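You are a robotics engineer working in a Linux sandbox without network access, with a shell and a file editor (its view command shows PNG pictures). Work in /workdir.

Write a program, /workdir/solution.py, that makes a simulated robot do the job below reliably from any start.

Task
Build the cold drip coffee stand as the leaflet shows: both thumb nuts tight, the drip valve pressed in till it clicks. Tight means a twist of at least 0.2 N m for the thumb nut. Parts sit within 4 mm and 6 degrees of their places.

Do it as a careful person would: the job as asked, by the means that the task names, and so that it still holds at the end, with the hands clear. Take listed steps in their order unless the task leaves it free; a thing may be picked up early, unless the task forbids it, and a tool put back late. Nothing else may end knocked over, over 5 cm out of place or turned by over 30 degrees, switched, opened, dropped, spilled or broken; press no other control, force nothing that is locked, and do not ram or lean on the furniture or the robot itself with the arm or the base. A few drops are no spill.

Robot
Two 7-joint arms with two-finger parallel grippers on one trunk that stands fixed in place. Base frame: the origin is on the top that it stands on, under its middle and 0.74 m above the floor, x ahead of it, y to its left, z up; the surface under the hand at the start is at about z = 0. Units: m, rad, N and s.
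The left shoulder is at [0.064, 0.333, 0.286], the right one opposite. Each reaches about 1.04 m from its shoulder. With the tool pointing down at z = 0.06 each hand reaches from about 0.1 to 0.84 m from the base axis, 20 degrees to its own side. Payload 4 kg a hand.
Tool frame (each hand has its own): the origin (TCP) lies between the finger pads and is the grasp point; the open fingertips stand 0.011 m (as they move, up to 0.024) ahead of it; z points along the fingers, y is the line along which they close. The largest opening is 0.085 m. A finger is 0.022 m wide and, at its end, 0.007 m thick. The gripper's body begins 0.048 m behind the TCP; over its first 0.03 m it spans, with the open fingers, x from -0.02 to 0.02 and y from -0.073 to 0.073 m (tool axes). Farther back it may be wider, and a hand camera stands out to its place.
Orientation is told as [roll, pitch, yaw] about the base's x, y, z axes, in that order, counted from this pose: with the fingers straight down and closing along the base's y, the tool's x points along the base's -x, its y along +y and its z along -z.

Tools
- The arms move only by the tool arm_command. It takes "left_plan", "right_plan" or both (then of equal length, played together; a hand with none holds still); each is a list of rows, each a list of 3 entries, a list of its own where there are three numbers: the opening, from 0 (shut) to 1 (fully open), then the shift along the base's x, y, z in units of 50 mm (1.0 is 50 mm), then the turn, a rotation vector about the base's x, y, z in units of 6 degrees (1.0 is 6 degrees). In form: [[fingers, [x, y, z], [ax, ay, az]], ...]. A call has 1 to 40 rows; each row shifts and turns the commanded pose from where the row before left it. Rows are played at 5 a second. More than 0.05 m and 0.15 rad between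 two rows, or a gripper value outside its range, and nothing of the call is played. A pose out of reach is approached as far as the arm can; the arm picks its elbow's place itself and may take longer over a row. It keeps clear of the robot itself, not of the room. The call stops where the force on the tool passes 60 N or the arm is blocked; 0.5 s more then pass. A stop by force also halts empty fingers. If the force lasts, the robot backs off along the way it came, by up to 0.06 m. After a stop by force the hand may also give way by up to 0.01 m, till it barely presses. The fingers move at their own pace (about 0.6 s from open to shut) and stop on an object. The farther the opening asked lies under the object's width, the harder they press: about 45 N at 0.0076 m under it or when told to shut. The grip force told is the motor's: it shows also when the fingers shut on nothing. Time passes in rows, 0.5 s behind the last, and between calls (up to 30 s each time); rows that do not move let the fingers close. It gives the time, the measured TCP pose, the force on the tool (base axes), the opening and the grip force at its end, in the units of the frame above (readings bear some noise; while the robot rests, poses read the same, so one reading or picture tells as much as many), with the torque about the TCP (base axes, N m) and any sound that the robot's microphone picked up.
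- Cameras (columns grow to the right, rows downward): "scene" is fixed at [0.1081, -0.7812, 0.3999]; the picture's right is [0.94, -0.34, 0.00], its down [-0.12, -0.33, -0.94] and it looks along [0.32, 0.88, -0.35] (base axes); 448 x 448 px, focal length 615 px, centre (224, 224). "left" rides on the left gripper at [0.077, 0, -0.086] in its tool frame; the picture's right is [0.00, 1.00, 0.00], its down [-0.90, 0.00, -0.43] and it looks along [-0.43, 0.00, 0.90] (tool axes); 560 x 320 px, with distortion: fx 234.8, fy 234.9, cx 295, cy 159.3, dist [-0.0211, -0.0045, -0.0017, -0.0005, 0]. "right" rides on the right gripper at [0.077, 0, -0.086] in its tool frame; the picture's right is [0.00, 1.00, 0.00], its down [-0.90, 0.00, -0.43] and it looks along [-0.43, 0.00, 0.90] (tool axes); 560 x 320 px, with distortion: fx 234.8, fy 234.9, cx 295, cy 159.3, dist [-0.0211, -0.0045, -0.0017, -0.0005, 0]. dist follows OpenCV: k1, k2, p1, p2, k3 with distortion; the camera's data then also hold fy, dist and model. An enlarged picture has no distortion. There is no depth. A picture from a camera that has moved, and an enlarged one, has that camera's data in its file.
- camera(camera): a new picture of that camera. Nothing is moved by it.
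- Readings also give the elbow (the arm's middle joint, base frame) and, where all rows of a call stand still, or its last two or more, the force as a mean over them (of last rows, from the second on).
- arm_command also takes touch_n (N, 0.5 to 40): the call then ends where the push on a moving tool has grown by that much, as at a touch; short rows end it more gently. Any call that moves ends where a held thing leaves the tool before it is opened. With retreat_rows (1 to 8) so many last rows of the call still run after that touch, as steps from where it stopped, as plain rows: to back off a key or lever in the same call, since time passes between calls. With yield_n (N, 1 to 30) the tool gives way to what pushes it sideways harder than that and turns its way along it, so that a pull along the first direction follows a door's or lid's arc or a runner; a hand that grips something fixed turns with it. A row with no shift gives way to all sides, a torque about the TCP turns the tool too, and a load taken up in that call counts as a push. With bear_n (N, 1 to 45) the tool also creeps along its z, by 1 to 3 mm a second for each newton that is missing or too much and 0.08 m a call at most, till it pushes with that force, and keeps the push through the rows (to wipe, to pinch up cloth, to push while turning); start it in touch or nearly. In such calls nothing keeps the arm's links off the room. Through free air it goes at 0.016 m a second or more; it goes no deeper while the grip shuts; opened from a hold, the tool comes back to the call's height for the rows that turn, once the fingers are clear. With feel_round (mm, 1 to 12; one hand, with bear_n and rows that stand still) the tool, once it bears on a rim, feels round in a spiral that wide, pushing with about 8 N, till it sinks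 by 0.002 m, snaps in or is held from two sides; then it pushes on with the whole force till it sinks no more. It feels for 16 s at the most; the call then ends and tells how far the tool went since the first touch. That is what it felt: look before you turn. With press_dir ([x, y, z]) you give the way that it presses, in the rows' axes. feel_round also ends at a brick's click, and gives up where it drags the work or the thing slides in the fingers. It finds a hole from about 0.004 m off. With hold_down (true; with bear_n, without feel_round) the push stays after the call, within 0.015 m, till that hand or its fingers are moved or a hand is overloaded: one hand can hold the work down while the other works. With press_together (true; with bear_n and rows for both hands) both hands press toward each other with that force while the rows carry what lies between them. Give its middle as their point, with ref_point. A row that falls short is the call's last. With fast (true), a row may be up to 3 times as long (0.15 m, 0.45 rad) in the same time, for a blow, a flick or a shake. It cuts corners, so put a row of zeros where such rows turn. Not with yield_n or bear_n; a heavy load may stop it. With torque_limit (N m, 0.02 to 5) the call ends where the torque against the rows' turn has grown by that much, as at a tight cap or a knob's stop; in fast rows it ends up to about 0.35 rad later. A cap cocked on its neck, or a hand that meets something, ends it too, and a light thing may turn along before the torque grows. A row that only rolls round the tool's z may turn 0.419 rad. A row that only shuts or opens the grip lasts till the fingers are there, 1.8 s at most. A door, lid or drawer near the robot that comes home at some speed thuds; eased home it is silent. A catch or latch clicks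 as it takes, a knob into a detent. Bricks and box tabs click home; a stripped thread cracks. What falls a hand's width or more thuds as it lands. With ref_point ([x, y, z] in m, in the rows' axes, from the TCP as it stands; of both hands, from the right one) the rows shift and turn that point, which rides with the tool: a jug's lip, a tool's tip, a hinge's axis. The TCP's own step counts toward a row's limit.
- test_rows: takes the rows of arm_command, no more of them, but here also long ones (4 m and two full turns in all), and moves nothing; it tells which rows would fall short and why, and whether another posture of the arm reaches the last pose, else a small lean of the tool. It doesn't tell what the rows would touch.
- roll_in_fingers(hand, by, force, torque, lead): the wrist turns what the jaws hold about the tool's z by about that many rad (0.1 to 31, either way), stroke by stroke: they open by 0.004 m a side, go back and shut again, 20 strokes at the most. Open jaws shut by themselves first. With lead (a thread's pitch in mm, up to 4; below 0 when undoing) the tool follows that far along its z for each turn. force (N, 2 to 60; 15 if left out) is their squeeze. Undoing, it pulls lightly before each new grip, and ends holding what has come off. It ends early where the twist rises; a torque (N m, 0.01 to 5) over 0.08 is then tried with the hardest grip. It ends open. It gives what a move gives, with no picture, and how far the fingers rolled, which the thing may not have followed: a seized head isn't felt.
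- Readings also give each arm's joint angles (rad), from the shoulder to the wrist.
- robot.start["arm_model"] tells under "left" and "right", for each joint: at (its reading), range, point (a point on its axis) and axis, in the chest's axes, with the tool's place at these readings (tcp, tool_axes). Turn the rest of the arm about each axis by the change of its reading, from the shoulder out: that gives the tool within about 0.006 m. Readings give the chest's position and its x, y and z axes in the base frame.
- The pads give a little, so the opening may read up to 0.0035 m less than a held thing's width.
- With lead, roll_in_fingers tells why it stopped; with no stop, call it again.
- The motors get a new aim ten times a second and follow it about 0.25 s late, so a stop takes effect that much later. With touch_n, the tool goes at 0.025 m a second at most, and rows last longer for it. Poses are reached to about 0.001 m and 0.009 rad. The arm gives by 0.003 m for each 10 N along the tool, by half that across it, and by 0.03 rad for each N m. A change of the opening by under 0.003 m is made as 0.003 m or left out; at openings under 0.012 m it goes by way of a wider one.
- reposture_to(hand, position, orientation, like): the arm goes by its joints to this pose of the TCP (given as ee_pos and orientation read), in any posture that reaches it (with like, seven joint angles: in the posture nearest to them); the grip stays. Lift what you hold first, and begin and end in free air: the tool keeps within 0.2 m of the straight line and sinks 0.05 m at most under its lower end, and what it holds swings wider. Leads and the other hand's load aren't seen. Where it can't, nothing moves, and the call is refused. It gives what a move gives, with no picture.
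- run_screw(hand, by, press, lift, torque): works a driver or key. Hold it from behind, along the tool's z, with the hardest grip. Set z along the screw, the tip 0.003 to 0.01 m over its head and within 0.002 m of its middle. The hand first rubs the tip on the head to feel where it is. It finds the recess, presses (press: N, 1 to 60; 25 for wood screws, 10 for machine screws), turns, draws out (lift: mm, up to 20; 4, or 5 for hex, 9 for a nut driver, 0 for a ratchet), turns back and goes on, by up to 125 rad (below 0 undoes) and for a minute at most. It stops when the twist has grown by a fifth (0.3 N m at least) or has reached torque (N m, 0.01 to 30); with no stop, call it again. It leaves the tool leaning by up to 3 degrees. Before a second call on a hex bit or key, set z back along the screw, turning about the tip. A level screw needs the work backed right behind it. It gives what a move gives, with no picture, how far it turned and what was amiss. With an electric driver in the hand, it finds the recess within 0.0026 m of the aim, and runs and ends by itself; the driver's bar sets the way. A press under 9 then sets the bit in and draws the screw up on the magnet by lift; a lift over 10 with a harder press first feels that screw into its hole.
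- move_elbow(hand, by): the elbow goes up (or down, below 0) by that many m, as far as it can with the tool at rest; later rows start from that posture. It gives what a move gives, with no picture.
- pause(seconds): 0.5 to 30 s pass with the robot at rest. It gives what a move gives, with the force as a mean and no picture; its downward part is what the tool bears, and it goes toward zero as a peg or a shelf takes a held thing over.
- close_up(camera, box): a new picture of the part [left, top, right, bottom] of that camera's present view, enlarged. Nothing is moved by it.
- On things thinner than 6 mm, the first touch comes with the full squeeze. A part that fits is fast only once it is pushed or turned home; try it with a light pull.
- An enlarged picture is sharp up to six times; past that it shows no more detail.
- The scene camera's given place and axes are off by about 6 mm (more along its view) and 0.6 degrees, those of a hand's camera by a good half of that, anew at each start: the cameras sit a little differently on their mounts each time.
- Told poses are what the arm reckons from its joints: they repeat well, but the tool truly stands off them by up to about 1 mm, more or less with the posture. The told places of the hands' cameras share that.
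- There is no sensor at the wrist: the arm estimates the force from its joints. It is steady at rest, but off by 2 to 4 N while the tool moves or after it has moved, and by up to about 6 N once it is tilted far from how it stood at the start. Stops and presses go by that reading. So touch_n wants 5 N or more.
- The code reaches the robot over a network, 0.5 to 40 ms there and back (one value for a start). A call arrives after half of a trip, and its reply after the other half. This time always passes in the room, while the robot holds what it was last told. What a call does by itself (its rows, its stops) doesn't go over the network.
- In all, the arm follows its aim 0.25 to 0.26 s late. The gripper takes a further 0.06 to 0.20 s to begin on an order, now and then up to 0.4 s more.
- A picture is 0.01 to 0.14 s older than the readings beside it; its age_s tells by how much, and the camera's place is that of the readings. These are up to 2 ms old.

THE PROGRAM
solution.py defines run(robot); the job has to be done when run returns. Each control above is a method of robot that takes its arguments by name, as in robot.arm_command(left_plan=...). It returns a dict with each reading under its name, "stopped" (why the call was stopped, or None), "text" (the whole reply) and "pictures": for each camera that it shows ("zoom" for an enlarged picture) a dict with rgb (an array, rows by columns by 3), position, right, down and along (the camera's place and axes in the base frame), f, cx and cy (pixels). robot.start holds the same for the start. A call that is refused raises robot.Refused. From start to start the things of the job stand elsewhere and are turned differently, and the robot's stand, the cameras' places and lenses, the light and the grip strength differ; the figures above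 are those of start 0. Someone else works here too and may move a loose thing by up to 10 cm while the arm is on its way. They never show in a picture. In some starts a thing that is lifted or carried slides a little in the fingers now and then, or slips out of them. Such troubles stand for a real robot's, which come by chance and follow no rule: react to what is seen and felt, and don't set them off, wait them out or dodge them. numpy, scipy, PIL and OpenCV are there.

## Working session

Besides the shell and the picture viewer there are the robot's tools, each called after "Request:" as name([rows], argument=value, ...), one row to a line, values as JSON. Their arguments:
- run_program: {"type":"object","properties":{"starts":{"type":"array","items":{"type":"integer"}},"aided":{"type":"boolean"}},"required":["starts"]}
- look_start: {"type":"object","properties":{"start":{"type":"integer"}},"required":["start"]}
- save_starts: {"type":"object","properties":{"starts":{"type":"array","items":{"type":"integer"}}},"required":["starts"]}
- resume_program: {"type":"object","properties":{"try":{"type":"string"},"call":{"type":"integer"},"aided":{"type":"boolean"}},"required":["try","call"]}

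Start 0 reads:
clock: 0.0
left_ee_pos: [0.4298, 0.3326, 0.2532]
left_orientation: [0.0, -0.002, -0.002]
left_wrist_force: [0.0, 0.0, 0.0]
left_ft_torque: [0.0, 0.0, 0.0]
left_gripper_width: 0.0852
left_finger_force: 0.1
left_joint angles: [0.977, 0.44, 1.391, 1.84, -0.457, 1.25, -2.592]
left_elbow: [0.172, 0.1831, 0.6639]
right_ee_pos: [0.4557, -0.0607, 0.2799]
right_orientation: [0.003, 0.0, 0.002]
right_wrist_force: [0.0, 0.0, 0.0]
right_ft_torque: [0.0, 0.0, 0.0]
right_gripper_width: 0.0852
right_finger_force: 0.0
right_joint angles: [0.367, 0.454, -0.36, 1.391, 0.157, 1.323, 2.414]
right_elbow: [0.2323, -0.2702, 0.665]
chest position: [-0.0, 0.0001, 0.2858]
chest axes: [[1.0, -0.0004, 0.0], [0.0004, 1.0, 0.0], [0.0, 0.0, 1.0]]
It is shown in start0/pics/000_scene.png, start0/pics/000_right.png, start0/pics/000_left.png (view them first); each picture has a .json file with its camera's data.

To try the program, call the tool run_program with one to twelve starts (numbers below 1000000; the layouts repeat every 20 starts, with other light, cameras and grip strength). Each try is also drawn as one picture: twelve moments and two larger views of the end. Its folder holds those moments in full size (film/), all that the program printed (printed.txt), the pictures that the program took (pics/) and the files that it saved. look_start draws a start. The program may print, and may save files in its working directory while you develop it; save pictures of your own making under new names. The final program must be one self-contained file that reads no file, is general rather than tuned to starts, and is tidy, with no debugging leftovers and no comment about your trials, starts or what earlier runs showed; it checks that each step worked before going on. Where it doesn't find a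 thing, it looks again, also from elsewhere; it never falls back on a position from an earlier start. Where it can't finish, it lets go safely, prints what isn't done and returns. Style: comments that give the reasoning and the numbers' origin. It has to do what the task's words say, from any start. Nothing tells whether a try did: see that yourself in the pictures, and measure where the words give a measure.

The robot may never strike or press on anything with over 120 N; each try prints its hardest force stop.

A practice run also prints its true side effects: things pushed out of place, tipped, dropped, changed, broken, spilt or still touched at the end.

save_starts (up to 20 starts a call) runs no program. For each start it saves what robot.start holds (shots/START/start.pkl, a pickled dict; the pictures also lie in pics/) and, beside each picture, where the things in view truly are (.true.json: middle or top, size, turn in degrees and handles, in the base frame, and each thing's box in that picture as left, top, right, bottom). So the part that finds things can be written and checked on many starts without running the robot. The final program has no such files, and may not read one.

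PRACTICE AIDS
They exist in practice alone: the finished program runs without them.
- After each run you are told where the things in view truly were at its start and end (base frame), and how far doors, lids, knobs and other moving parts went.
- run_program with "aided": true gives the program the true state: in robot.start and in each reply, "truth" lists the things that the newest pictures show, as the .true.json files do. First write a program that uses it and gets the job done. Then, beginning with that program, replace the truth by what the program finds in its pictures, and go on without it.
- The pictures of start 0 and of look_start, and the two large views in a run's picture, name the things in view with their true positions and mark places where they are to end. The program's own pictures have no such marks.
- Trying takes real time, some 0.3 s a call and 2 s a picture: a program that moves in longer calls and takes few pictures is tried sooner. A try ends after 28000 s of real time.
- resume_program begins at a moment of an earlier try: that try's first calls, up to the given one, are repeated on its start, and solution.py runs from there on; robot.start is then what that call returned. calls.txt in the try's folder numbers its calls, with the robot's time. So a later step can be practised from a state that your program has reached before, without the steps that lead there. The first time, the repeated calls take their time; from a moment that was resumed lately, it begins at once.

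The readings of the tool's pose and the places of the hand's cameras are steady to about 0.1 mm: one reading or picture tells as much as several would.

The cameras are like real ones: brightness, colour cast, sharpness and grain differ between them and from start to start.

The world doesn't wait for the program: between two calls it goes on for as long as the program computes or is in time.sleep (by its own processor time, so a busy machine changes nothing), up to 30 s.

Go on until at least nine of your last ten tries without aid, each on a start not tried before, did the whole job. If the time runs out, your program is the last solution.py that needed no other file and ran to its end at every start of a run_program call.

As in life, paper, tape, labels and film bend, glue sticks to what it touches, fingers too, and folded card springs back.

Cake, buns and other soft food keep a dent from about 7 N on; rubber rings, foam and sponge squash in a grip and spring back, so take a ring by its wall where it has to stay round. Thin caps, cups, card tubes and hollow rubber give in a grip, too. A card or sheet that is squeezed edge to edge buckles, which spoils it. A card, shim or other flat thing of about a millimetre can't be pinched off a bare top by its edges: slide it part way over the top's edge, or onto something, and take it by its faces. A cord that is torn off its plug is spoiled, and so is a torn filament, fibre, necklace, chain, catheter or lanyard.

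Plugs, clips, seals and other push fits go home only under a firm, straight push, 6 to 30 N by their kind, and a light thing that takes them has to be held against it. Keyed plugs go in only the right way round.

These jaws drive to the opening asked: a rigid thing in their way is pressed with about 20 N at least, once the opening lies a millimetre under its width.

```bash
cd /workdir; ls -laR . | head -50; cat start0/pics/*.json; nproc; python3 -c "import numpy, scipy, cv2, PIL; print(numpy.__version__, scipy.__version__, cv2.__version__, PIL.__version__)"
```

```text
.:
total 16
drwxr-xr-x  4 agent agent 4096 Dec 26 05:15 .
drwxr-xr-x 22 root  root  4096 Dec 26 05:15 ..
drwxr-xr-x  2 agent agent 4096 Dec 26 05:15 pics
drwxr-xr-x  3 agent agent 4096 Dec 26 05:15 start0

./pics:
total 8
drwxr-xr-x 2 agent agent 4096 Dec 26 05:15 .
drwxr-xr-x 4 agent agent 4096 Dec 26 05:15 ..

./start0:
total 12
drwxr-xr-x 3 agent agent 4096 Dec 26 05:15 .
drwxr-xr-x 4 agent agent 4096 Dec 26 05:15 ..
drwxr-xr-x 2 agent agent 4096 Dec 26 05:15 pics

./start0/pics:
total 856
drwxr-xr-x 2 agent agent   4096 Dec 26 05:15 .
drwxr-xr-x 3 agent agent   4096 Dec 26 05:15 ..
-rw-r--r-- 1 agent agent    274 Jan  1  1970 000_left.json
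-rw-r--r-- 1 agent agent 280121 Jan  1  1970 000_left.png
-rw-r--r-- 1 agent agent    276 Jan  1  1970 000_right.json
-rw-r--r-- 1 agent agent 259802 Jan  1  1970 000_right.png
-rw-r--r-- 1 agent agent    197 Jan  1  1970 000_scene.json
-rw-r--r-- 1 agent agent 308003 Jan  1  1970 000_scene.png
{"position": [0.353, 0.3338, 0.34], "right": [0.0021, 1.0, -0.0001], "down": [0.9027, -0.0019, 0.4303], "along": [0.4303, -0.001, -0.9027], "f": 234.8, "cx": 295.0, "cy": 159.3, "fy": 234.9, "dist": [-0.0211, -0.0045, -0.0017, -0.0005, 0], "model": "radial", "age_s": 0.044}{"position": [0.3782, -0.0611, 0.3655], "right": [-0.002, 1.0, 0.0021], "down": [0.9027, 0.0009, 0.4301], "along": [0.4301, 0.0028, -0.9027], "f": 234.8, "cx": 295.0, "cy": 159.3, "fy": 234.9, "dist": [-0.0211, -0.0045, -0.0017, -0.0005, 0], "model": "radial", "age_s": 0.036}{"position": [0.1081, -0.7812, 0.3999], "right": [0.9412, -0.3378, 0.0], "down": [-0.118, -0.3289, -0.937], "along": [0.3165, 0.8819, -0.3495], "f": 615.4, "cx": 224.0, "cy": 224.0, "age_s": 0.023}2
2.3.5 1.16.1 4.12.0 12.3.0
```

View /workdir/start0/pics/000_scene.png

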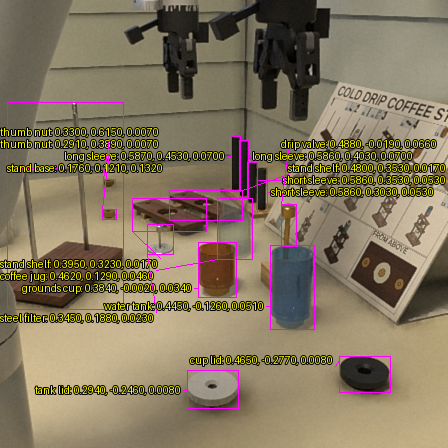

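View /workdir/start0/pics/000_right.png

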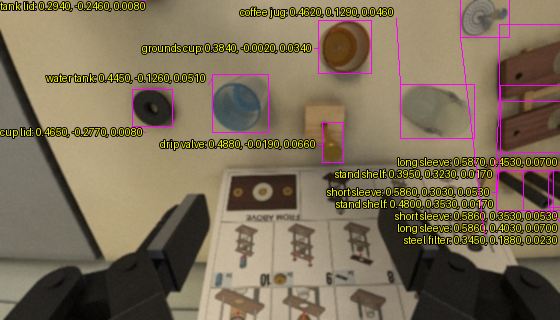

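View /workdir/start0/pics/000_left.png

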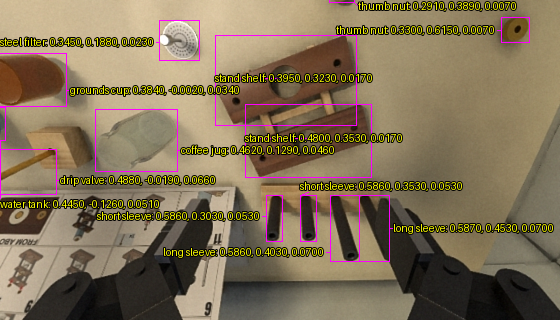

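Request:
save_starts(starts=[0,1,2,3,4,5,6,7,8,9,10,11,12,13,14,15,16,17,18,19])

```text
shots/0: start.pkl, pics/000_scene.true.json, pics/000_right.true.json, pics/000_left.true.json
shots/1: start.pkl, pics/000_scene.true.json, pics/000_right.true.json, pics/000_left.true.json
shots/2: start.pkl, pics/000_scene.true.json, pics/000_right.true.json, pics/000_left.true.json
shots/3: start.pkl, pics/000_scene.true.json, pics/000_right.true.json, pics/000_left.true.json
shots/4: start.pkl, pics/000_scene.true.json, pics/000_right.true.json, pics/000_left.true.json
shots/5: start.pkl, pics/000_scene.true.json, pics/000_right.true.json, pics/000_left.true.json
shots/6: start.pkl, pics/000_scene.true.json, pics/000_right.true.json, pics/000_left.true.json
shots/7: start.pkl, pics/000_scene.true.json, pics/000_right.true.json, pics/000_left.true.json
shots/8: start.pkl, pics/000_scene.true.json, pics/000_right.true.json, pics/000_left.true.json
shots/9: start.pkl, pics/000_scene.true.json, pics/000_right.true.json, pics/000_left.true.json
shots/10: start.pkl, pics/000_scene.true.json, pics/000_right.true.json, pics/000_left.true.json
shots/11: start.pkl, pics/000_scene.true.json, pics/000_right.true.json, pics/000_left.true.json
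shots/12: start.pkl, pics/000_scene.true.json, pics/000_right.true.json, pics/000_left.true.json
shots/13: start.pkl, pics/000_scene.true.json, pics/000_right.true.json, pics/000_left.true.json
shots/14: start.pkl, pics/000_scene.true.json, pics/000_right.true.json, pics/000_left.true.json
shots/15: start.pkl, pics/000_scene.true.json, pics/000_right.true.json, pics/000_left.true.json
shots/16: start.pkl, pics/000_scene.true.json, pics/000_right.true.json, pics/000_left.true.json
shots/17: start.pkl, pics/000_scene.true.json, pics/000_right.true.json, pics/000_left.true.json
shots/18: start.pkl, pics/000_scene.true.json, pics/000_right.true.json, pics/000_left.true.json
shots/19: start.pkl, pics/000_scene.true.json, pics/000_right.true.json, pics/000_left.true.json
```

Request:
look_start(start=1)

```text
clock: 0.0
left_ee_pos: [0.4354, 0.1481, 0.3547]
left_orientation: [-0.002, 0.0, 0.0]
left_wrist_force: [0.0, 0.0, 0.0]
left_ft_torque: [0.0, 0.0, 0.0]
left_gripper_width: 0.0851
left_finger_force: 0.1
left_joint angles: [0.117, 0.283, -0.456, 1.403, 0.124, 1.484, 2.573]
left_elbow: [0.1752, 0.322, 0.6909]
right_ee_pos: [0.4302, -0.1616, 0.3148]
right_orientation: [0.0, 0.0, 0.0]
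right_wrist_force: [0.0, 0.0, 0.0]
right_ft_torque: [0.0, 0.0, 0.0]
right_gripper_width: 0.0851
right_finger_force: 0.1
right_joint angles: [-0.129, 0.328, -0.763, 1.536, 0.229, 1.37, 2.489]
right_elbow: [0.1889, -0.3539, 0.6858]
chest position: [0.0001, 0.0003, 0.2857]
chest axes: [[1.0, 0.0, 0.0], [0.0, 1.0, 0.0], [0.0, 0.0, 1.0]]
pictures: runs/002_start1/pics/000_scene.png, runs/002_start1/pics/000_right.png, runs/002_start1/pics/000_left.png
```

```bash
cd /workdir; ls -R shots/0; for f in shots/0/pics/*.true.json; do echo $f; python3 -c "
import json,sys
d=json.load(open('$f'))
print(type(d))
for x in (d if isinstance(d,list) else d.items()): print(x)
"; done; python3 -c "
import pickle
d=pickle.load(open('shots/0/start.pkl','rb'))
for k,v in d.items():
    if k!='pictures': print(k,':',v)
print({k:list(v.keys()) for k,v in d['pictures'].items()})
"
```

```text
shots/0:
pics
start.pkl

shots/0/pics:
000_left.json
000_left.png
000_left.true.json
000_right.json
000_right.png
000_right.true.json
000_scene.json
000_scene.png
000_scene.true.json
shots/0/pics/000_left.true.json
<class 'dict'>
('time_s', 0.0)
('things', [{'name': 'stand base', 'centre': [0.176, 0.121, 0.132], 'size': [0.19, 0.11, 0.264], 'yaw': -128.0, 'tilt': 0, 'foot_top_z': [0.0, 0.264]}, {'name': 'long sleeve', 'centre': [0.587, 0.453, 0.07], 'size': [0.019, 0.019, 0.12], 'yaw': -90.0, 'tilt': 0, 'foot_top_z': [0.01, 0.13], 'box': [359, 195, 389, 261]}, {'name': 'short sleeve', 'centre': [0.586, 0.353, 0.053], 'size': [0.019, 0.019, 0.085], 'yaw': -90.0, 'tilt': 0, 'foot_top_z': [0.01, 0.095], 'box': [300, 195, 316, 241]}, {'name': 'stand shelf', 'centre': [0.395, 0.323, 0.017], 'size': [0.176, 0.056, 0.01], 'yaw': -70.0, 'tilt': 0, 'foot_top_z': [0.012, 0.022], 'box': [215, 35, 356, 125]}, {'name':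 'long sleeve', 'centre': [0.586, 0.403, 0.07], 'size': [0.019, 0.019, 0.12], 'yaw': -90.0, 'tilt': 0, 'foot_top_z': [0.01, 0.13], 'box': [330, 195, 359, 261]}, {'name': 'short sleeve', 'centre': [0.586, 0.303, 0.053], 'size': [0.019, 0.019, 0.085], 'yaw': -90.0, 'tilt': 0, 'foot_top_z': [0.01, 0.095], 'box': [266, 195, 282, 241]}, {'name': 'stand shelf', 'centre': [0.48, 0.353, 0.017], 'size': [0.176, 0.056, 0.01], 'yaw': -70.0, 'tilt': 0, 'foot_top_z': [0.012, 0.022], 'box': [245, 104, 371, 177]}, {'name': 'coffee jug', 'centre': [0.462, 0.129, 0.046], 'size': [0.058, 0.058, 0.092], 'yaw': 176.0, 'tilt': 0, 'foot_top_z': [0.0, 0.092], 'box': [95, 109, 177, 171]}, {'name': 'grounds cup', 'centre': [0.384, -0.002, 0.034], 'size': [0.055, 0.055, 0.068], 'yaw': 121.0, 'tilt': 0, 'foot_top_z': [0.0, 0.068], 'box': [-10, 53, 66, 106]}, {'name': 'water tank', 'centre': [0.445, -0.126, 0.051], 'size': [0.055, 0.055, 0.101], 'yaw': 133.0, 'tilt': 0, 'foot_top_z': [0.0, 0.101], 'box': [-10, 107, 5, 140]}, {'name': 'steel filter', 'centre': [0.345, 0.188, 0.023], 'size': [0.046, 0.046, 0.045], 'yaw': 168.0, 'tilt': 0, 'foot_top_z': [0.0, 0.045], 'box': [159, 20, 199, 60]}, {'name': 'cup lid', 'centre': [0.465, -0.277, 0.008], 'size': [0.055, 0.055, 0.015], 'yaw': 30.0, 'tilt': 0, 'foot_top_z': [0.0, 0.015]}, {'name': 'tank lid', 'centre': [0.294, -0.246, 0.008], 'size': [0.055, 0.055, 0.015], 'yaw': -179.0, 'tilt': 0, 'foot_top_z': [0.0, 0.015]}, {'name': 'thumb nut', 'centre': [0.291, 0.389, 0.007], 'size': [0.027, 0.027, 0.014], 'yaw': 1.0, 'tilt': 0, 'foot_top_z': [0.0, 0.014], 'box': [329, -22, 354, 2]}, {'name': 'thumb nut', 'centre': [0.33, 0.615, 0.007], 'size': [0.027, 0.027, 0.014], 'yaw': 122.0, 'tilt': 0, 'foot_top_z': [0.0, 0.014], 'box': [501, 17, 529, 42]}, {'name':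 'drip valve', 'centre': [0.488, -0.019, 0.066], 'size': [0.022, 0.022, 0.122], 'yaw': -90.0, 'tilt': 1, 'foot_top_z': [0.005, 0.127], 'box': [-10, 149, 56, 194]}])
shots/0/pics/000_right.true.json
<class 'dict'>
('time_s', 0.0)
('things', [{'name': 'stand base', 'centre': [0.176, 0.121, 0.132], 'size': [0.19, 0.11, 0.264], 'yaw': -128.0, 'tilt': 0, 'foot_top_z': [0.0, 0.264]}, {'name': 'long sleeve', 'centre': [0.587, 0.453, 0.07], 'size': [0.019, 0.019, 0.12], 'yaw': -90.0, 'tilt': 0, 'foot_top_z': [0.01, 0.13], 'box': [573, 170, 599, 191]}, {'name': 'short sleeve', 'centre': [0.586, 0.353, 0.053], 'size': [0.019, 0.019, 0.085], 'yaw': -90.0, 'tilt': 0, 'foot_top_z': [0.01, 0.095], 'box': [523, 170, 584, 210]}, {'name': 'stand shelf', 'centre': [0.395, 0.323, 0.017], 'size': [0.176, 0.056, 0.01], 'yaw': -70.0, 'tilt': 0, 'foot_top_z': [0.012, 0.022], 'box': [499, 24, 598, 101]}, {'name': 'long sleeve', 'centre': [0.586, 0.403, 0.07], 'size': [0.019, 0.019, 0.12], 'yaw': -90.0, 'tilt': 0, 'foot_top_z': [0.01, 0.13], 'box': [548, 170, 599, 207]}, {'name': 'short sleeve', 'centre': [0.586, 0.303, 0.053], 'size': [0.019, 0.019, 0.085], 'yaw': -90.0, 'tilt': 0, 'foot_top_z': [0.01, 0.095], 'box': [496, 170, 553, 210]}, {'name': 'stand shelf', 'centre': [0.48, 0.353, 0.017], 'size': [0.176, 0.056, 0.01], 'yaw': -70.0, 'tilt': 0, 'foot_top_z': [0.012, 0.022], 'box': [500, 85, 599, 152]}, {'name': 'coffee jug', 'centre': [0.462, 0.129, 0.046], 'size': [0.058, 0.058, 0.092], 'yaw': 176.0, 'tilt': 0, 'foot_top_z': [0.0, 0.092], 'box': [400, 84, 474, 138]}, {'name': 'grounds cup', 'centre': [0.384, -0.002, 0.034], 'size': [0.055, 0.055, 0.068], 'yaw': 121.0, 'tilt': 0, 'foot_top_z': [0.0, 0.068], 'box': [318, 20, 371, 73]}, {'name': 'water tank', 'centre': [0.445, -0.126, 0.051],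 'size': [0.055, 0.055, 0.101], 'yaw': 133.0, 'tilt': 0, 'foot_top_z': [0.0, 0.101], 'box': [212, 74, 268, 132]}, {'name': 'steel filter', 'centre': [0.345, 0.188, 0.023], 'size': [0.046, 0.046, 0.045], 'yaw': 168.0, 'tilt': 0, 'foot_top_z': [0.0, 0.045], 'box': [460, -3, 509, 37]}, {'name': 'cup lid', 'centre': [0.465, -0.277, 0.008], 'size': [0.055, 0.055, 0.015], 'yaw': 30.0, 'tilt': 0, 'foot_top_z': [0.0, 0.015], 'box': [132, 89, 172, 126]}, {'name': 'tank lid', 'centre': [0.294, -0.246, 0.008], 'size': [0.055, 0.055, 0.015], 'yaw': -179.0, 'tilt': 0, 'foot_top_z': [0.0, 0.015], 'box': [123, -21, 167, -3]}, {'name': 'thumb nut', 'centre': [0.291, 0.389, 0.007], 'size': [0.027, 0.027, 0.014], 'yaw': 1.0, 'tilt': 0, 'foot_top_z': [0.0, 0.014]}, {'name': 'thumb nut', 'centre': [0.33, 0.615, 0.007], 'size': [0.027, 0.027, 0.014], 'yaw': 122.0, 'tilt': 0, 'foot_top_z': [0.0, 0.014]}, {'name': 'drip valve', 'centre': [0.488, -0.019, 0.066], 'size': [0.022, 0.022, 0.122], 'yaw': -90.0, 'tilt': 1, 'foot_top_z': [0.005, 0.127], 'box': [322, 122, 343, 162]}])
shots/0/pics/000_scene.true.json
<class 'dict'>
('time_s', 0.0)
('things', [{'name': 'stand base', 'centre': [0.176, 0.121, 0.132], 'size': [0.19, 0.11, 0.264], 'yaw': -128.0, 'tilt': 0, 'foot_top_z': [0.0, 0.264], 'box': [7, 102, 123, 309]}, {'name': 'long sleeve', 'centre': [0.587, 0.453, 0.07], 'size': [0.019, 0.019, 0.12], 'yaw': -90.0, 'tilt': 0, 'foot_top_z': [0.01, 0.13], 'box': [231, 136, 240, 191]}, {'name': 'short sleeve', 'centre': [0.586, 0.353, 0.053], 'size': [0.019, 0.019, 0.085], 'yaw': -90.0, 'tilt': 0, 'foot_top_z': [0.01, 0.095], 'box': [247, 162, 257, 203]}, {'name': 'stand shelf', 'centre': [0.395, 0.323, 0.017], 'size': [0.176, 0.056, 0.01], 'yaw': -70.0, 'tilt': 0, 'foot_top_z': [0.012, 0.022], 'box':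 [132, 198, 206, 231]}, {'name': 'long sleeve', 'centre': [0.586, 0.403, 0.07], 'size': [0.019, 0.019, 0.12], 'yaw': -90.0, 'tilt': 0, 'foot_top_z': [0.01, 0.13], 'box': [239, 140, 248, 197]}, {'name': 'short sleeve', 'centre': [0.586, 0.303, 0.053], 'size': [0.019, 0.019, 0.085], 'yaw': -90.0, 'tilt': 0, 'foot_top_z': [0.01, 0.095], 'box': [257, 167, 267, 211]}, {'name': 'stand shelf', 'centre': [0.48, 0.353, 0.017], 'size': [0.176, 0.056, 0.01], 'yaw': -70.0, 'tilt': 0, 'foot_top_z': [0.012, 0.022], 'box': [169, 190, 242, 220]}, {'name': 'coffee jug', 'centre': [0.462, 0.129, 0.046], 'size': [0.058, 0.058, 0.092], 'yaw': 176.0, 'tilt': 0, 'foot_top_z': [0.0, 0.092], 'box': [217, 198, 252, 259]}, {'name': 'grounds cup', 'centre': [0.384, -0.002, 0.034], 'size': [0.055, 0.055, 0.068], 'yaw': 121.0, 'tilt': 0, 'foot_top_z': [0.0, 0.068], 'box': [198, 242, 236, 297]}, {'name': 'water tank', 'centre': [0.445, -0.126, 0.051], 'size': [0.055, 0.055, 0.101], 'yaw': 133.0, 'tilt': 0, 'foot_top_z': [0.0, 0.101], 'box': [270, 245, 314, 329]}, {'name': 'steel filter', 'centre': [0.345, 0.188, 0.023], 'size': [0.046, 0.046, 0.045], 'yaw': 168.0, 'tilt': 0, 'foot_top_z': [0.0, 0.045], 'box': [147, 224, 173, 254]}, {'name': 'cup lid', 'centre': [0.465, -0.277, 0.008], 'size': [0.055, 0.055, 0.015], 'yaw': 30.0, 'tilt': 0, 'foot_top_z': [0.0, 0.015], 'box': [339, 356, 390, 392]}, {'name': 'tank lid', 'centre': [0.294, -0.246, 0.008], 'size': [0.055, 0.055, 0.015], 'yaw': -179.0, 'tilt': 0, 'foot_top_z': [0.0, 0.015], 'box': [187, 370, 238, 408]}, {'name': 'thumb nut', 'centre': [0.291, 0.389, 0.007], 'size': [0.027, 0.027, 0.014], 'yaw': 1.0, 'tilt': 0, 'foot_top_z': [0.0, 0.014], 'box': [102, 209, 116, 219]}, {'name': 'thumb nut', 'centre': [0.33, 0.615, 0.007], 'size': [0.027, 0.027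, 0.014], 'yaw': 122.0, 'tilt': 0, 'foot_top_z': [0.0, 0.014], 'box': [103, 179, 115, 187]}, {'name': 'drip valve', 'centre': [0.488, -0.019, 0.066], 'size': [0.022, 0.022, 0.122], 'yaw': -90.0, 'tilt': 1, 'foot_top_z': [0.005, 0.127], 'box': [281, 204, 296, 246]}])
stopped : None
text : clock: 0.0
left_ee_pos: [0.4298, 0.3326, 0.2532]
left_orientation: [0.0, -0.002, -0.002]
left_wrist_force: [0.0, 0.0, 0.0]
left_ft_torque: [0.0, 0.0, 0.0]
left_gripper_width: 0.0852
left_finger_force: 0.1
left_joint angles: [0.977, 0.44, 1.391, 1.84, -0.457, 1.25, -2.592]
left_elbow: [0.172, 0.1831, 0.6639]
right_ee_pos: [0.4557, -0.0607, 0.2799]
right_orientation: [0.003, 0.0, 0.002]
right_wrist_force: [0.0, 0.0, 0.0]
right_ft_torque: [0.0, 0.0, 0.0]
right_gripper_width: 0.0852
right_finger_force: 0.0
right_joint angles: [0.367, 0.454, -0.36, 1.391, 0.157, 1.323, 2.414]
right_elbow: [0.2323, -0.2702, 0.665]
chest position: [-0.0, 0.0001, 0.2858]
chest axes: [[1.0, -0.0004, 0.0], [0.0004, 1.0, 0.0], [0.0, 0.0, 1.0]]
clock : 0.0
left_ee_pos : [0.4298, 0.3326, 0.2532]
left_orientation : [0.0, -0.002, -0.002]
left_wrist_force : [0.0, 0.0, 0.0]
left_ft_torque : [0.0, 0.0, 0.0]
left_gripper_width : 0.0852
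left_finger_force : 0.1
left_joint angles : [0.977, 0.44, 1.391, 1.84, -0.457, 1.25, -2.592]
left_elbow : [0.172, 0.1831, 0.6639]
right_ee_pos : [0.4557, -0.0607, 0.2799]
right_orientation : [0.003, 0.0, 0.002]
right_wrist_force : [0.0, 0.0, 0.0]
right_ft_torque : [0.0, 0.0, 0.0]
right_gripper_width : 0.0852
right_finger_force : 0.0
right_joint angles : [0.367, 0.454, -0.36, 1.391, 0.157, 1.323, 2.414]
right_elbow : [0.2323, -0.2702, 0.665]
chest position : [-0.0, 0.0001, 0.2858]
chest axes : [[1.0, -0.0004, 0.0], [0.0004, 1.0, 0.0], [0.0, 0.0, 1.0]]
arm_model : {'left': {'at': [0.97738, 0.43965, 1.39085, 1.83975, -0.45693, 1.25018, -2.59181], 'range': [[-3.05433, 3.05433], [-2.19911, 2.19911], [-3.05433, 3.05433], [0.03491, 2.53073], [-3.05433, 3.05433], [-2.04204, 2.04204], [-3.05433, 3.05433]], 'point': [[0.06, 0.33, -0.1283], [0.0645, 0.333, 0.0], [0.1198, 0.2623, 0.1904], [0.1721, 0.1827, 0.3781], [0.3433, 0.2805, 0.31], [0.4292, 0.3328, 0.2768], [0.4295, 0.3327, 0.1093]], 'axis': [[0.0, 0.0, -1.0], [0.8291, 0.5591, 0.0], [0.238, -0.3529, 0.9049], [-0.3494, 0.8381, 0.4188], [0.8104, 0.4947, -0.3139], [-0.5211, 0.8535, 0.0], [0.0012, 0.0007, -1.0]], 'slides': [False, False, False, False, False, False, False], 'tcp': [0.4297, 0.3328, -0.0327], 'tool_axes': [[-1.0, 0.0017, -0.0012], [0.0017, 1.0, 0.0007], [0.0012, 0.0007, -1.0]]}, 'right': {'at': [0.36582, 0.45413, -0.35919, 1.39085, 0.15778, 1.32226, 2.41396], 'range': [[-3.05433, 3.05433], [-2.19911, 2.19911], [-3.05433, 3.05433], [0.03491, 2.53073], [-3.05433, 3.05433], [-2.04204, 2.04204], [-3.05433, 3.05433]], 'point': [[0.06, -0.33, -0.1283], [0.0619, -0.335, 0.0], [0.1504, -0.308, 0.1891], [0.2325, -0.2701, 0.3791], [0.3791, -0.1304, 0.3294], [0.4555, -0.0617, 0.3037], [0.4556, -0.061, 0.1362]], 'axis': [[0.0, 0.0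, 1.0], [-0.3577, 0.9338, 0.0], [-0.4096, -0.1569, -0.8987], [-0.6299, 0.7612, 0.1542], [-0.7225, -0.6472, 0.2433], [-0.6669, 0.7452, 0.0018], [-0.0008, -0.0032, 1.0]], 'slides': [False, False, False, False, False, False, False], 'tcp': [0.4557, -0.0606, -0.0058], 'tool_axes': [[-1.0, -0.0023, -0.0008], [-0.0023, 1.0, 0.0032], [0.0008, 0.0032, -1.0]]}}
{'scene': ['position', 'right', 'down', 'along', 'f', 'cx', 'cy', 'age_s', 'rgb'], 'right': ['position', 'right', 'down', 'along', 'f', 'cx', 'cy', 'fy', 'dist', 'model', 'age_s', 'rgb'], 'left': ['position', 'right', 'down', 'along', 'f', 'cx', 'cy', 'fy', 'dist', 'model', 'age_s', 'rgb']}
```

```bash
cd /workdir; mkdir -p tmp; python3 -c "
import pickle, numpy as np, cv2
for g in range(4):
    rows=[]
    for s in range(g*5,g*5+5):
        d=pickle.load(open(f'shots/{s}/start.pkl','rb'))
        p=d['pictures']
        sc=cv2.resize(p['scene']['rgb'],(320,320),interpolation=cv2.INTER_AREA)
        r=np.hstack([sc,p['right']['rgb'],p['left']['rgb']])
        r=np.ascontiguousarray(r)
        cv2.putText(r,str(s),(5,25),0,0.8,(255,0,0),2)
        rows.append(r)
    cv2.imwrite(f'tmp/ov{g}.png',np.vstack(rows)[...,::-1])
"
```

```text
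(no output)
```

View /workdir/tmp/ov0.png

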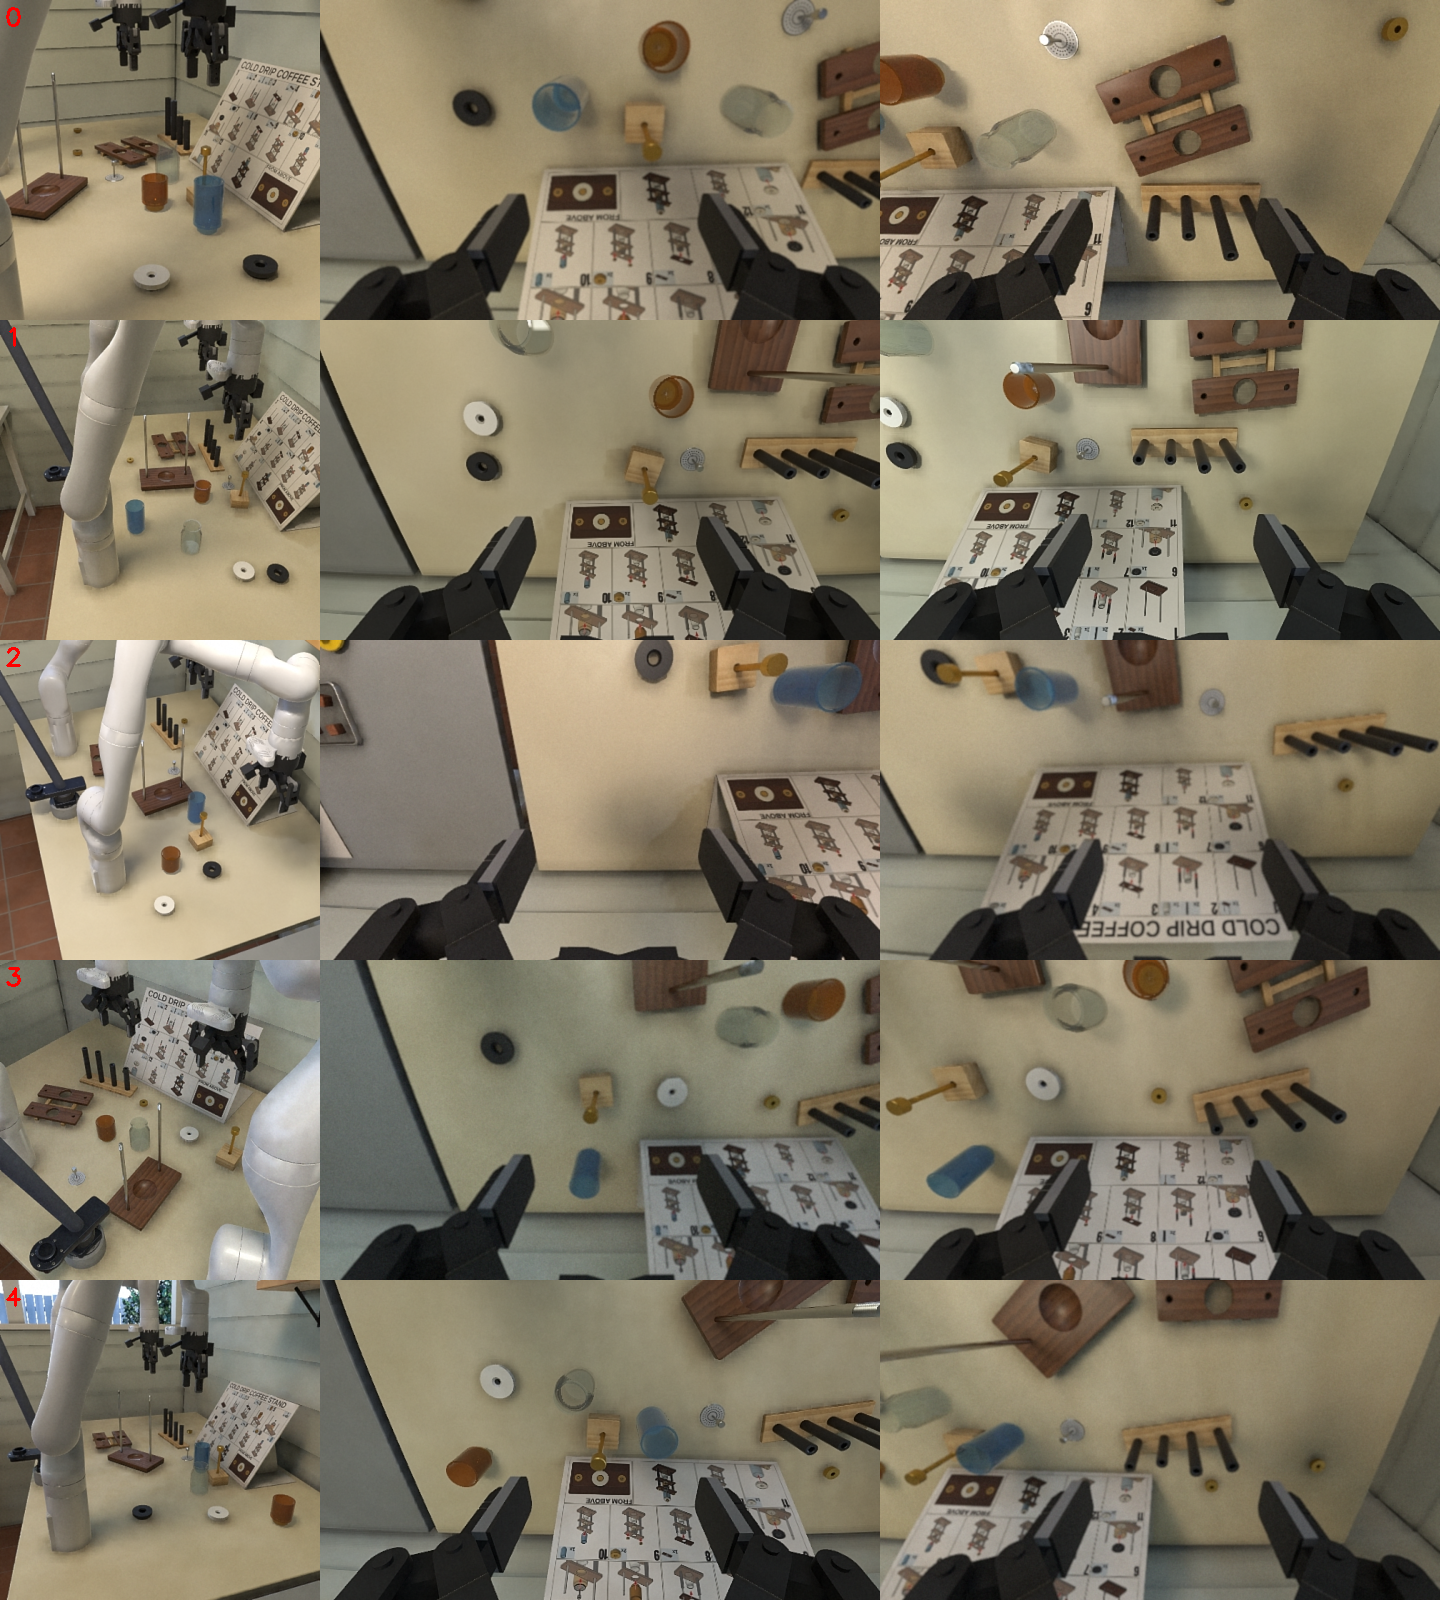

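View /workdir/tmp/ov1.png

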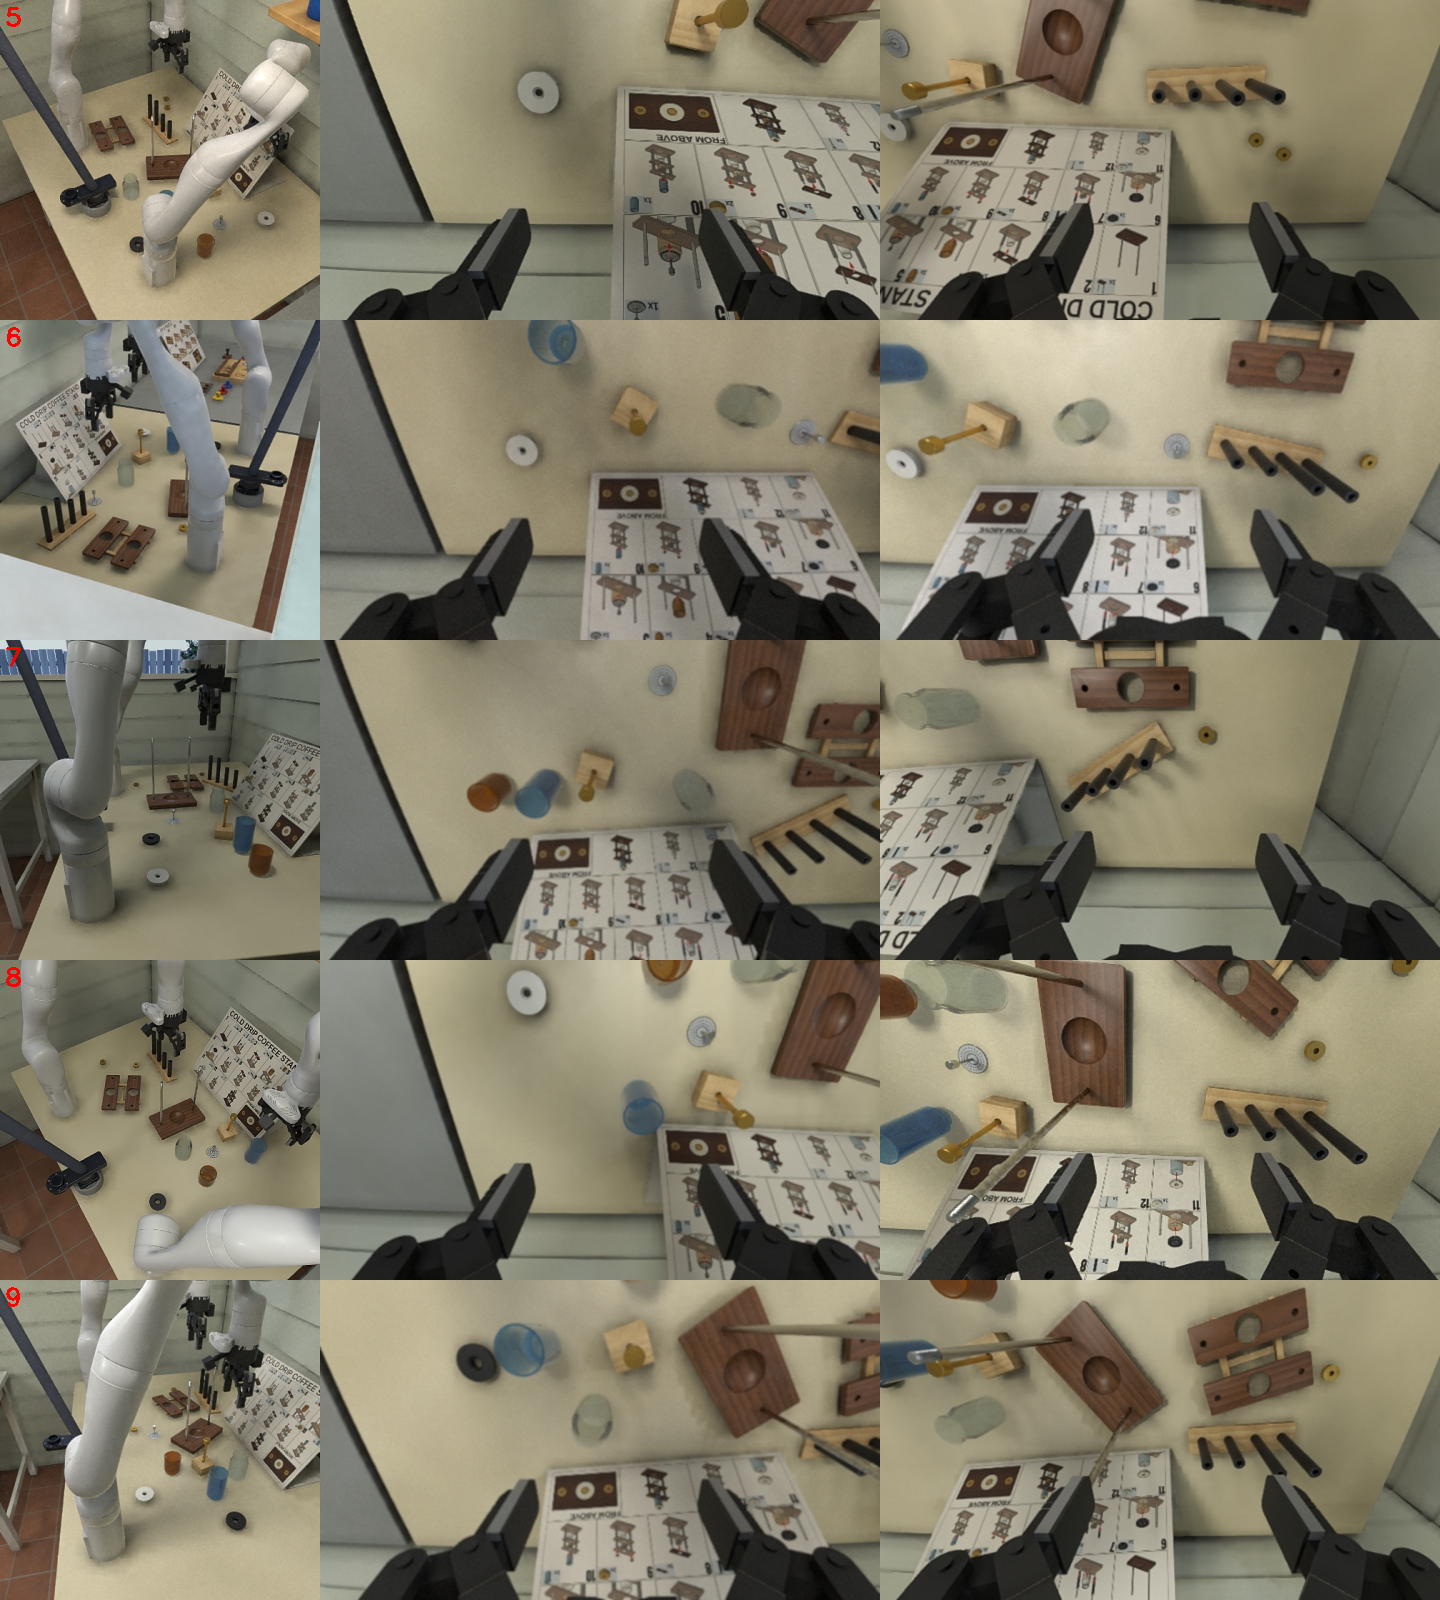

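```bash
cd /workdir; cat > tmp/tab.py <<'E'
import json,pickle
import numpy as np
import matplotlib
E
python3 -c "import matplotlib; print(matplotlib.__version__)"; python3 -c "
import json,pickle
for s in range(20):
    T={}
    for c in ['scene','left','right']:
        d=json.load(open(f'shots/{s}/pics/000_{c}.true.json'))
        for t in d['things']:
            T[(t['name'],tuple(t['centre']))]=t
    st=pickle.load(open(f'shots/{s}/start.pkl','rb'))
    print(s,len(T),'L',st['left_ee_pos'],'R',st['right_ee_pos'],'chest',st['chest position'], st['arm_model']['left']['point'][0],st['arm_model']['right']['point'][0])
    print('   ',' '.join(f\"{k[0].split()[0][:5] if k[0].split()[0] in ('long','short','cup','tank') else k[0].split()[1][:5]}({k[1][0]:.2f},{k[1][1]:.2f}\"+(f\",{t['yaw']:.0f}\" if 'stand' in k[0] else '')+')' for k,t in sorted(T.items())))
    print('    sizes',set((t['name'],tuple(t['size'])) for t in T.values())-globals().get('S',set()))
    S=globals().get('S',set())|set((t['name'],tuple(t['size'])) for t in T.values())
"
```

```text
0 16 L [0.4298, 0.3326, 0.2532] R [0.4557, -0.0607, 0.2799] chest [-0.0, 0.0001, 0.2858] [0.06, 0.33, -0.1283] [0.06, -0.33, -0.1283]
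    jug(0.46,0.13) cup(0.47,-0.28) valve(0.49,-0.02) cup(0.38,-0.00) long(0.59,0.40) long(0.59,0.45) short(0.59,0.30) short(0.59,0.35) base(0.18,0.12,-128) shelf(0.40,0.32,-70) shelf(0.48,0.35,-70) filte(0.34,0.19) tank(0.29,-0.25) nut(0.29,0.39) nut(0.33,0.61) tank(0.45,-0.13)
    sizes {('water tank', (0.055, 0.055, 0.101)), ('tank lid', (0.055, 0.055, 0.015)), ('grounds cup', (0.055, 0.055, 0.068)), ('stand base', (0.19, 0.11, 0.264)), ('stand shelf', (0.176, 0.056, 0.01)), ('steel filter', (0.046, 0.046, 0.045)), ('drip valve', (0.022, 0.022, 0.122)), ('thumb nut', (0.027, 0.027, 0.014)), ('short sleeve', (0.019, 0.019, 0.085)), ('long sleeve', (0.019, 0.019, 0.12)), ('coffee jug', (0.058, 0.058, 0.092)), ('cup lid', (0.055, 0.055, 0.015))}
1 16 L [0.4354, 0.1481, 0.3547] R [0.4302, -0.1616, 0.3148] chest [0.0001, 0.0003, 0.2857] [0.06, 0.33, -0.1283] [0.06, -0.33, -0.1283]
    jug(0.31,-0.28) cup(0.52,-0.40) valve(0.51,-0.11) cup(0.39,-0.08) long(0.49,0.24) long(0.49,0.19) short(0.49,0.14) short(0.49,0.09) base(0.29,0.04,-2) shelf(0.31,0.26,-84) shelf(0.40,0.27,-84) filte(0.51,-0.02) tank(0.43,-0.38) nut(0.17,0.18) nut(0.62,0.30) tank(0.16,-0.19)
    sizes set()
2 15 L [0.4598, 0.0052, 0.3594] R [0.4553, -0.4566, 0.3152] chest [0.0, 0.0001, 0.2859] [0.06, 0.33, -0.1283] [0.06, -0.33, -0.1283]Traceback (most recent call last):
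  File "<string>", line 1, in <module>
    import matplotlib; print(matplotlib.__version__)
    ^^^^^^^^^^^^^^^^^
ModuleNotFoundError: No module named 'matplotlib'
Traceback (most recent call last):
  File "<string>", line 11, in <module>
    print('   ',' '.join(f"{k[0].split()[0][:5] if k[0].split()[0] in ('long','short','cup','tank') else k[0].split()[1][:5]}({k[1][0]:.2f},{k[1][1]:.2f}"+(f",{t['yaw']:.0f}" if 'stand' in k[0] else '')+')' for k,t in sorted(T.items())))
                ~~~~~~~~^^^^^^^^^^^^^^^^^^^^^^^^^^^^^^^^^^^^^^^^^^^^^^^^^^^^^^^^^^^^^^^^^^^^^^^^^^^^^^^^^^^^^^^^^^^^^^^^^^^^^^^^^^^^^^^^^^^^^^^^^^^^^^^^^^^^^^^^^^^^^^^^^^^^^^^^^^^^^^^^^^^^^^^^^^^^^^^^^^^^^^^^^^^^^^^^^^^^^^^^^^^^^^^^^^^^
  File "<string>", line 11, in <genexpr>
    print('   ',' '.join(f"{k[0].split()[0][:5] if k[0].split()[0] in ('long','short','cup','tank') else k[0].split()[1][:5]}({k[1][0]:.2f},{k[1][1]:.2f}"+(f",{t['yaw']:.0f}" if 'stand' in k[0] else '')+')' for k,t in sorted(T.items())))
                                                                                                         ~~~~~~~~~~~~^^^
IndexError: list index out of range
```

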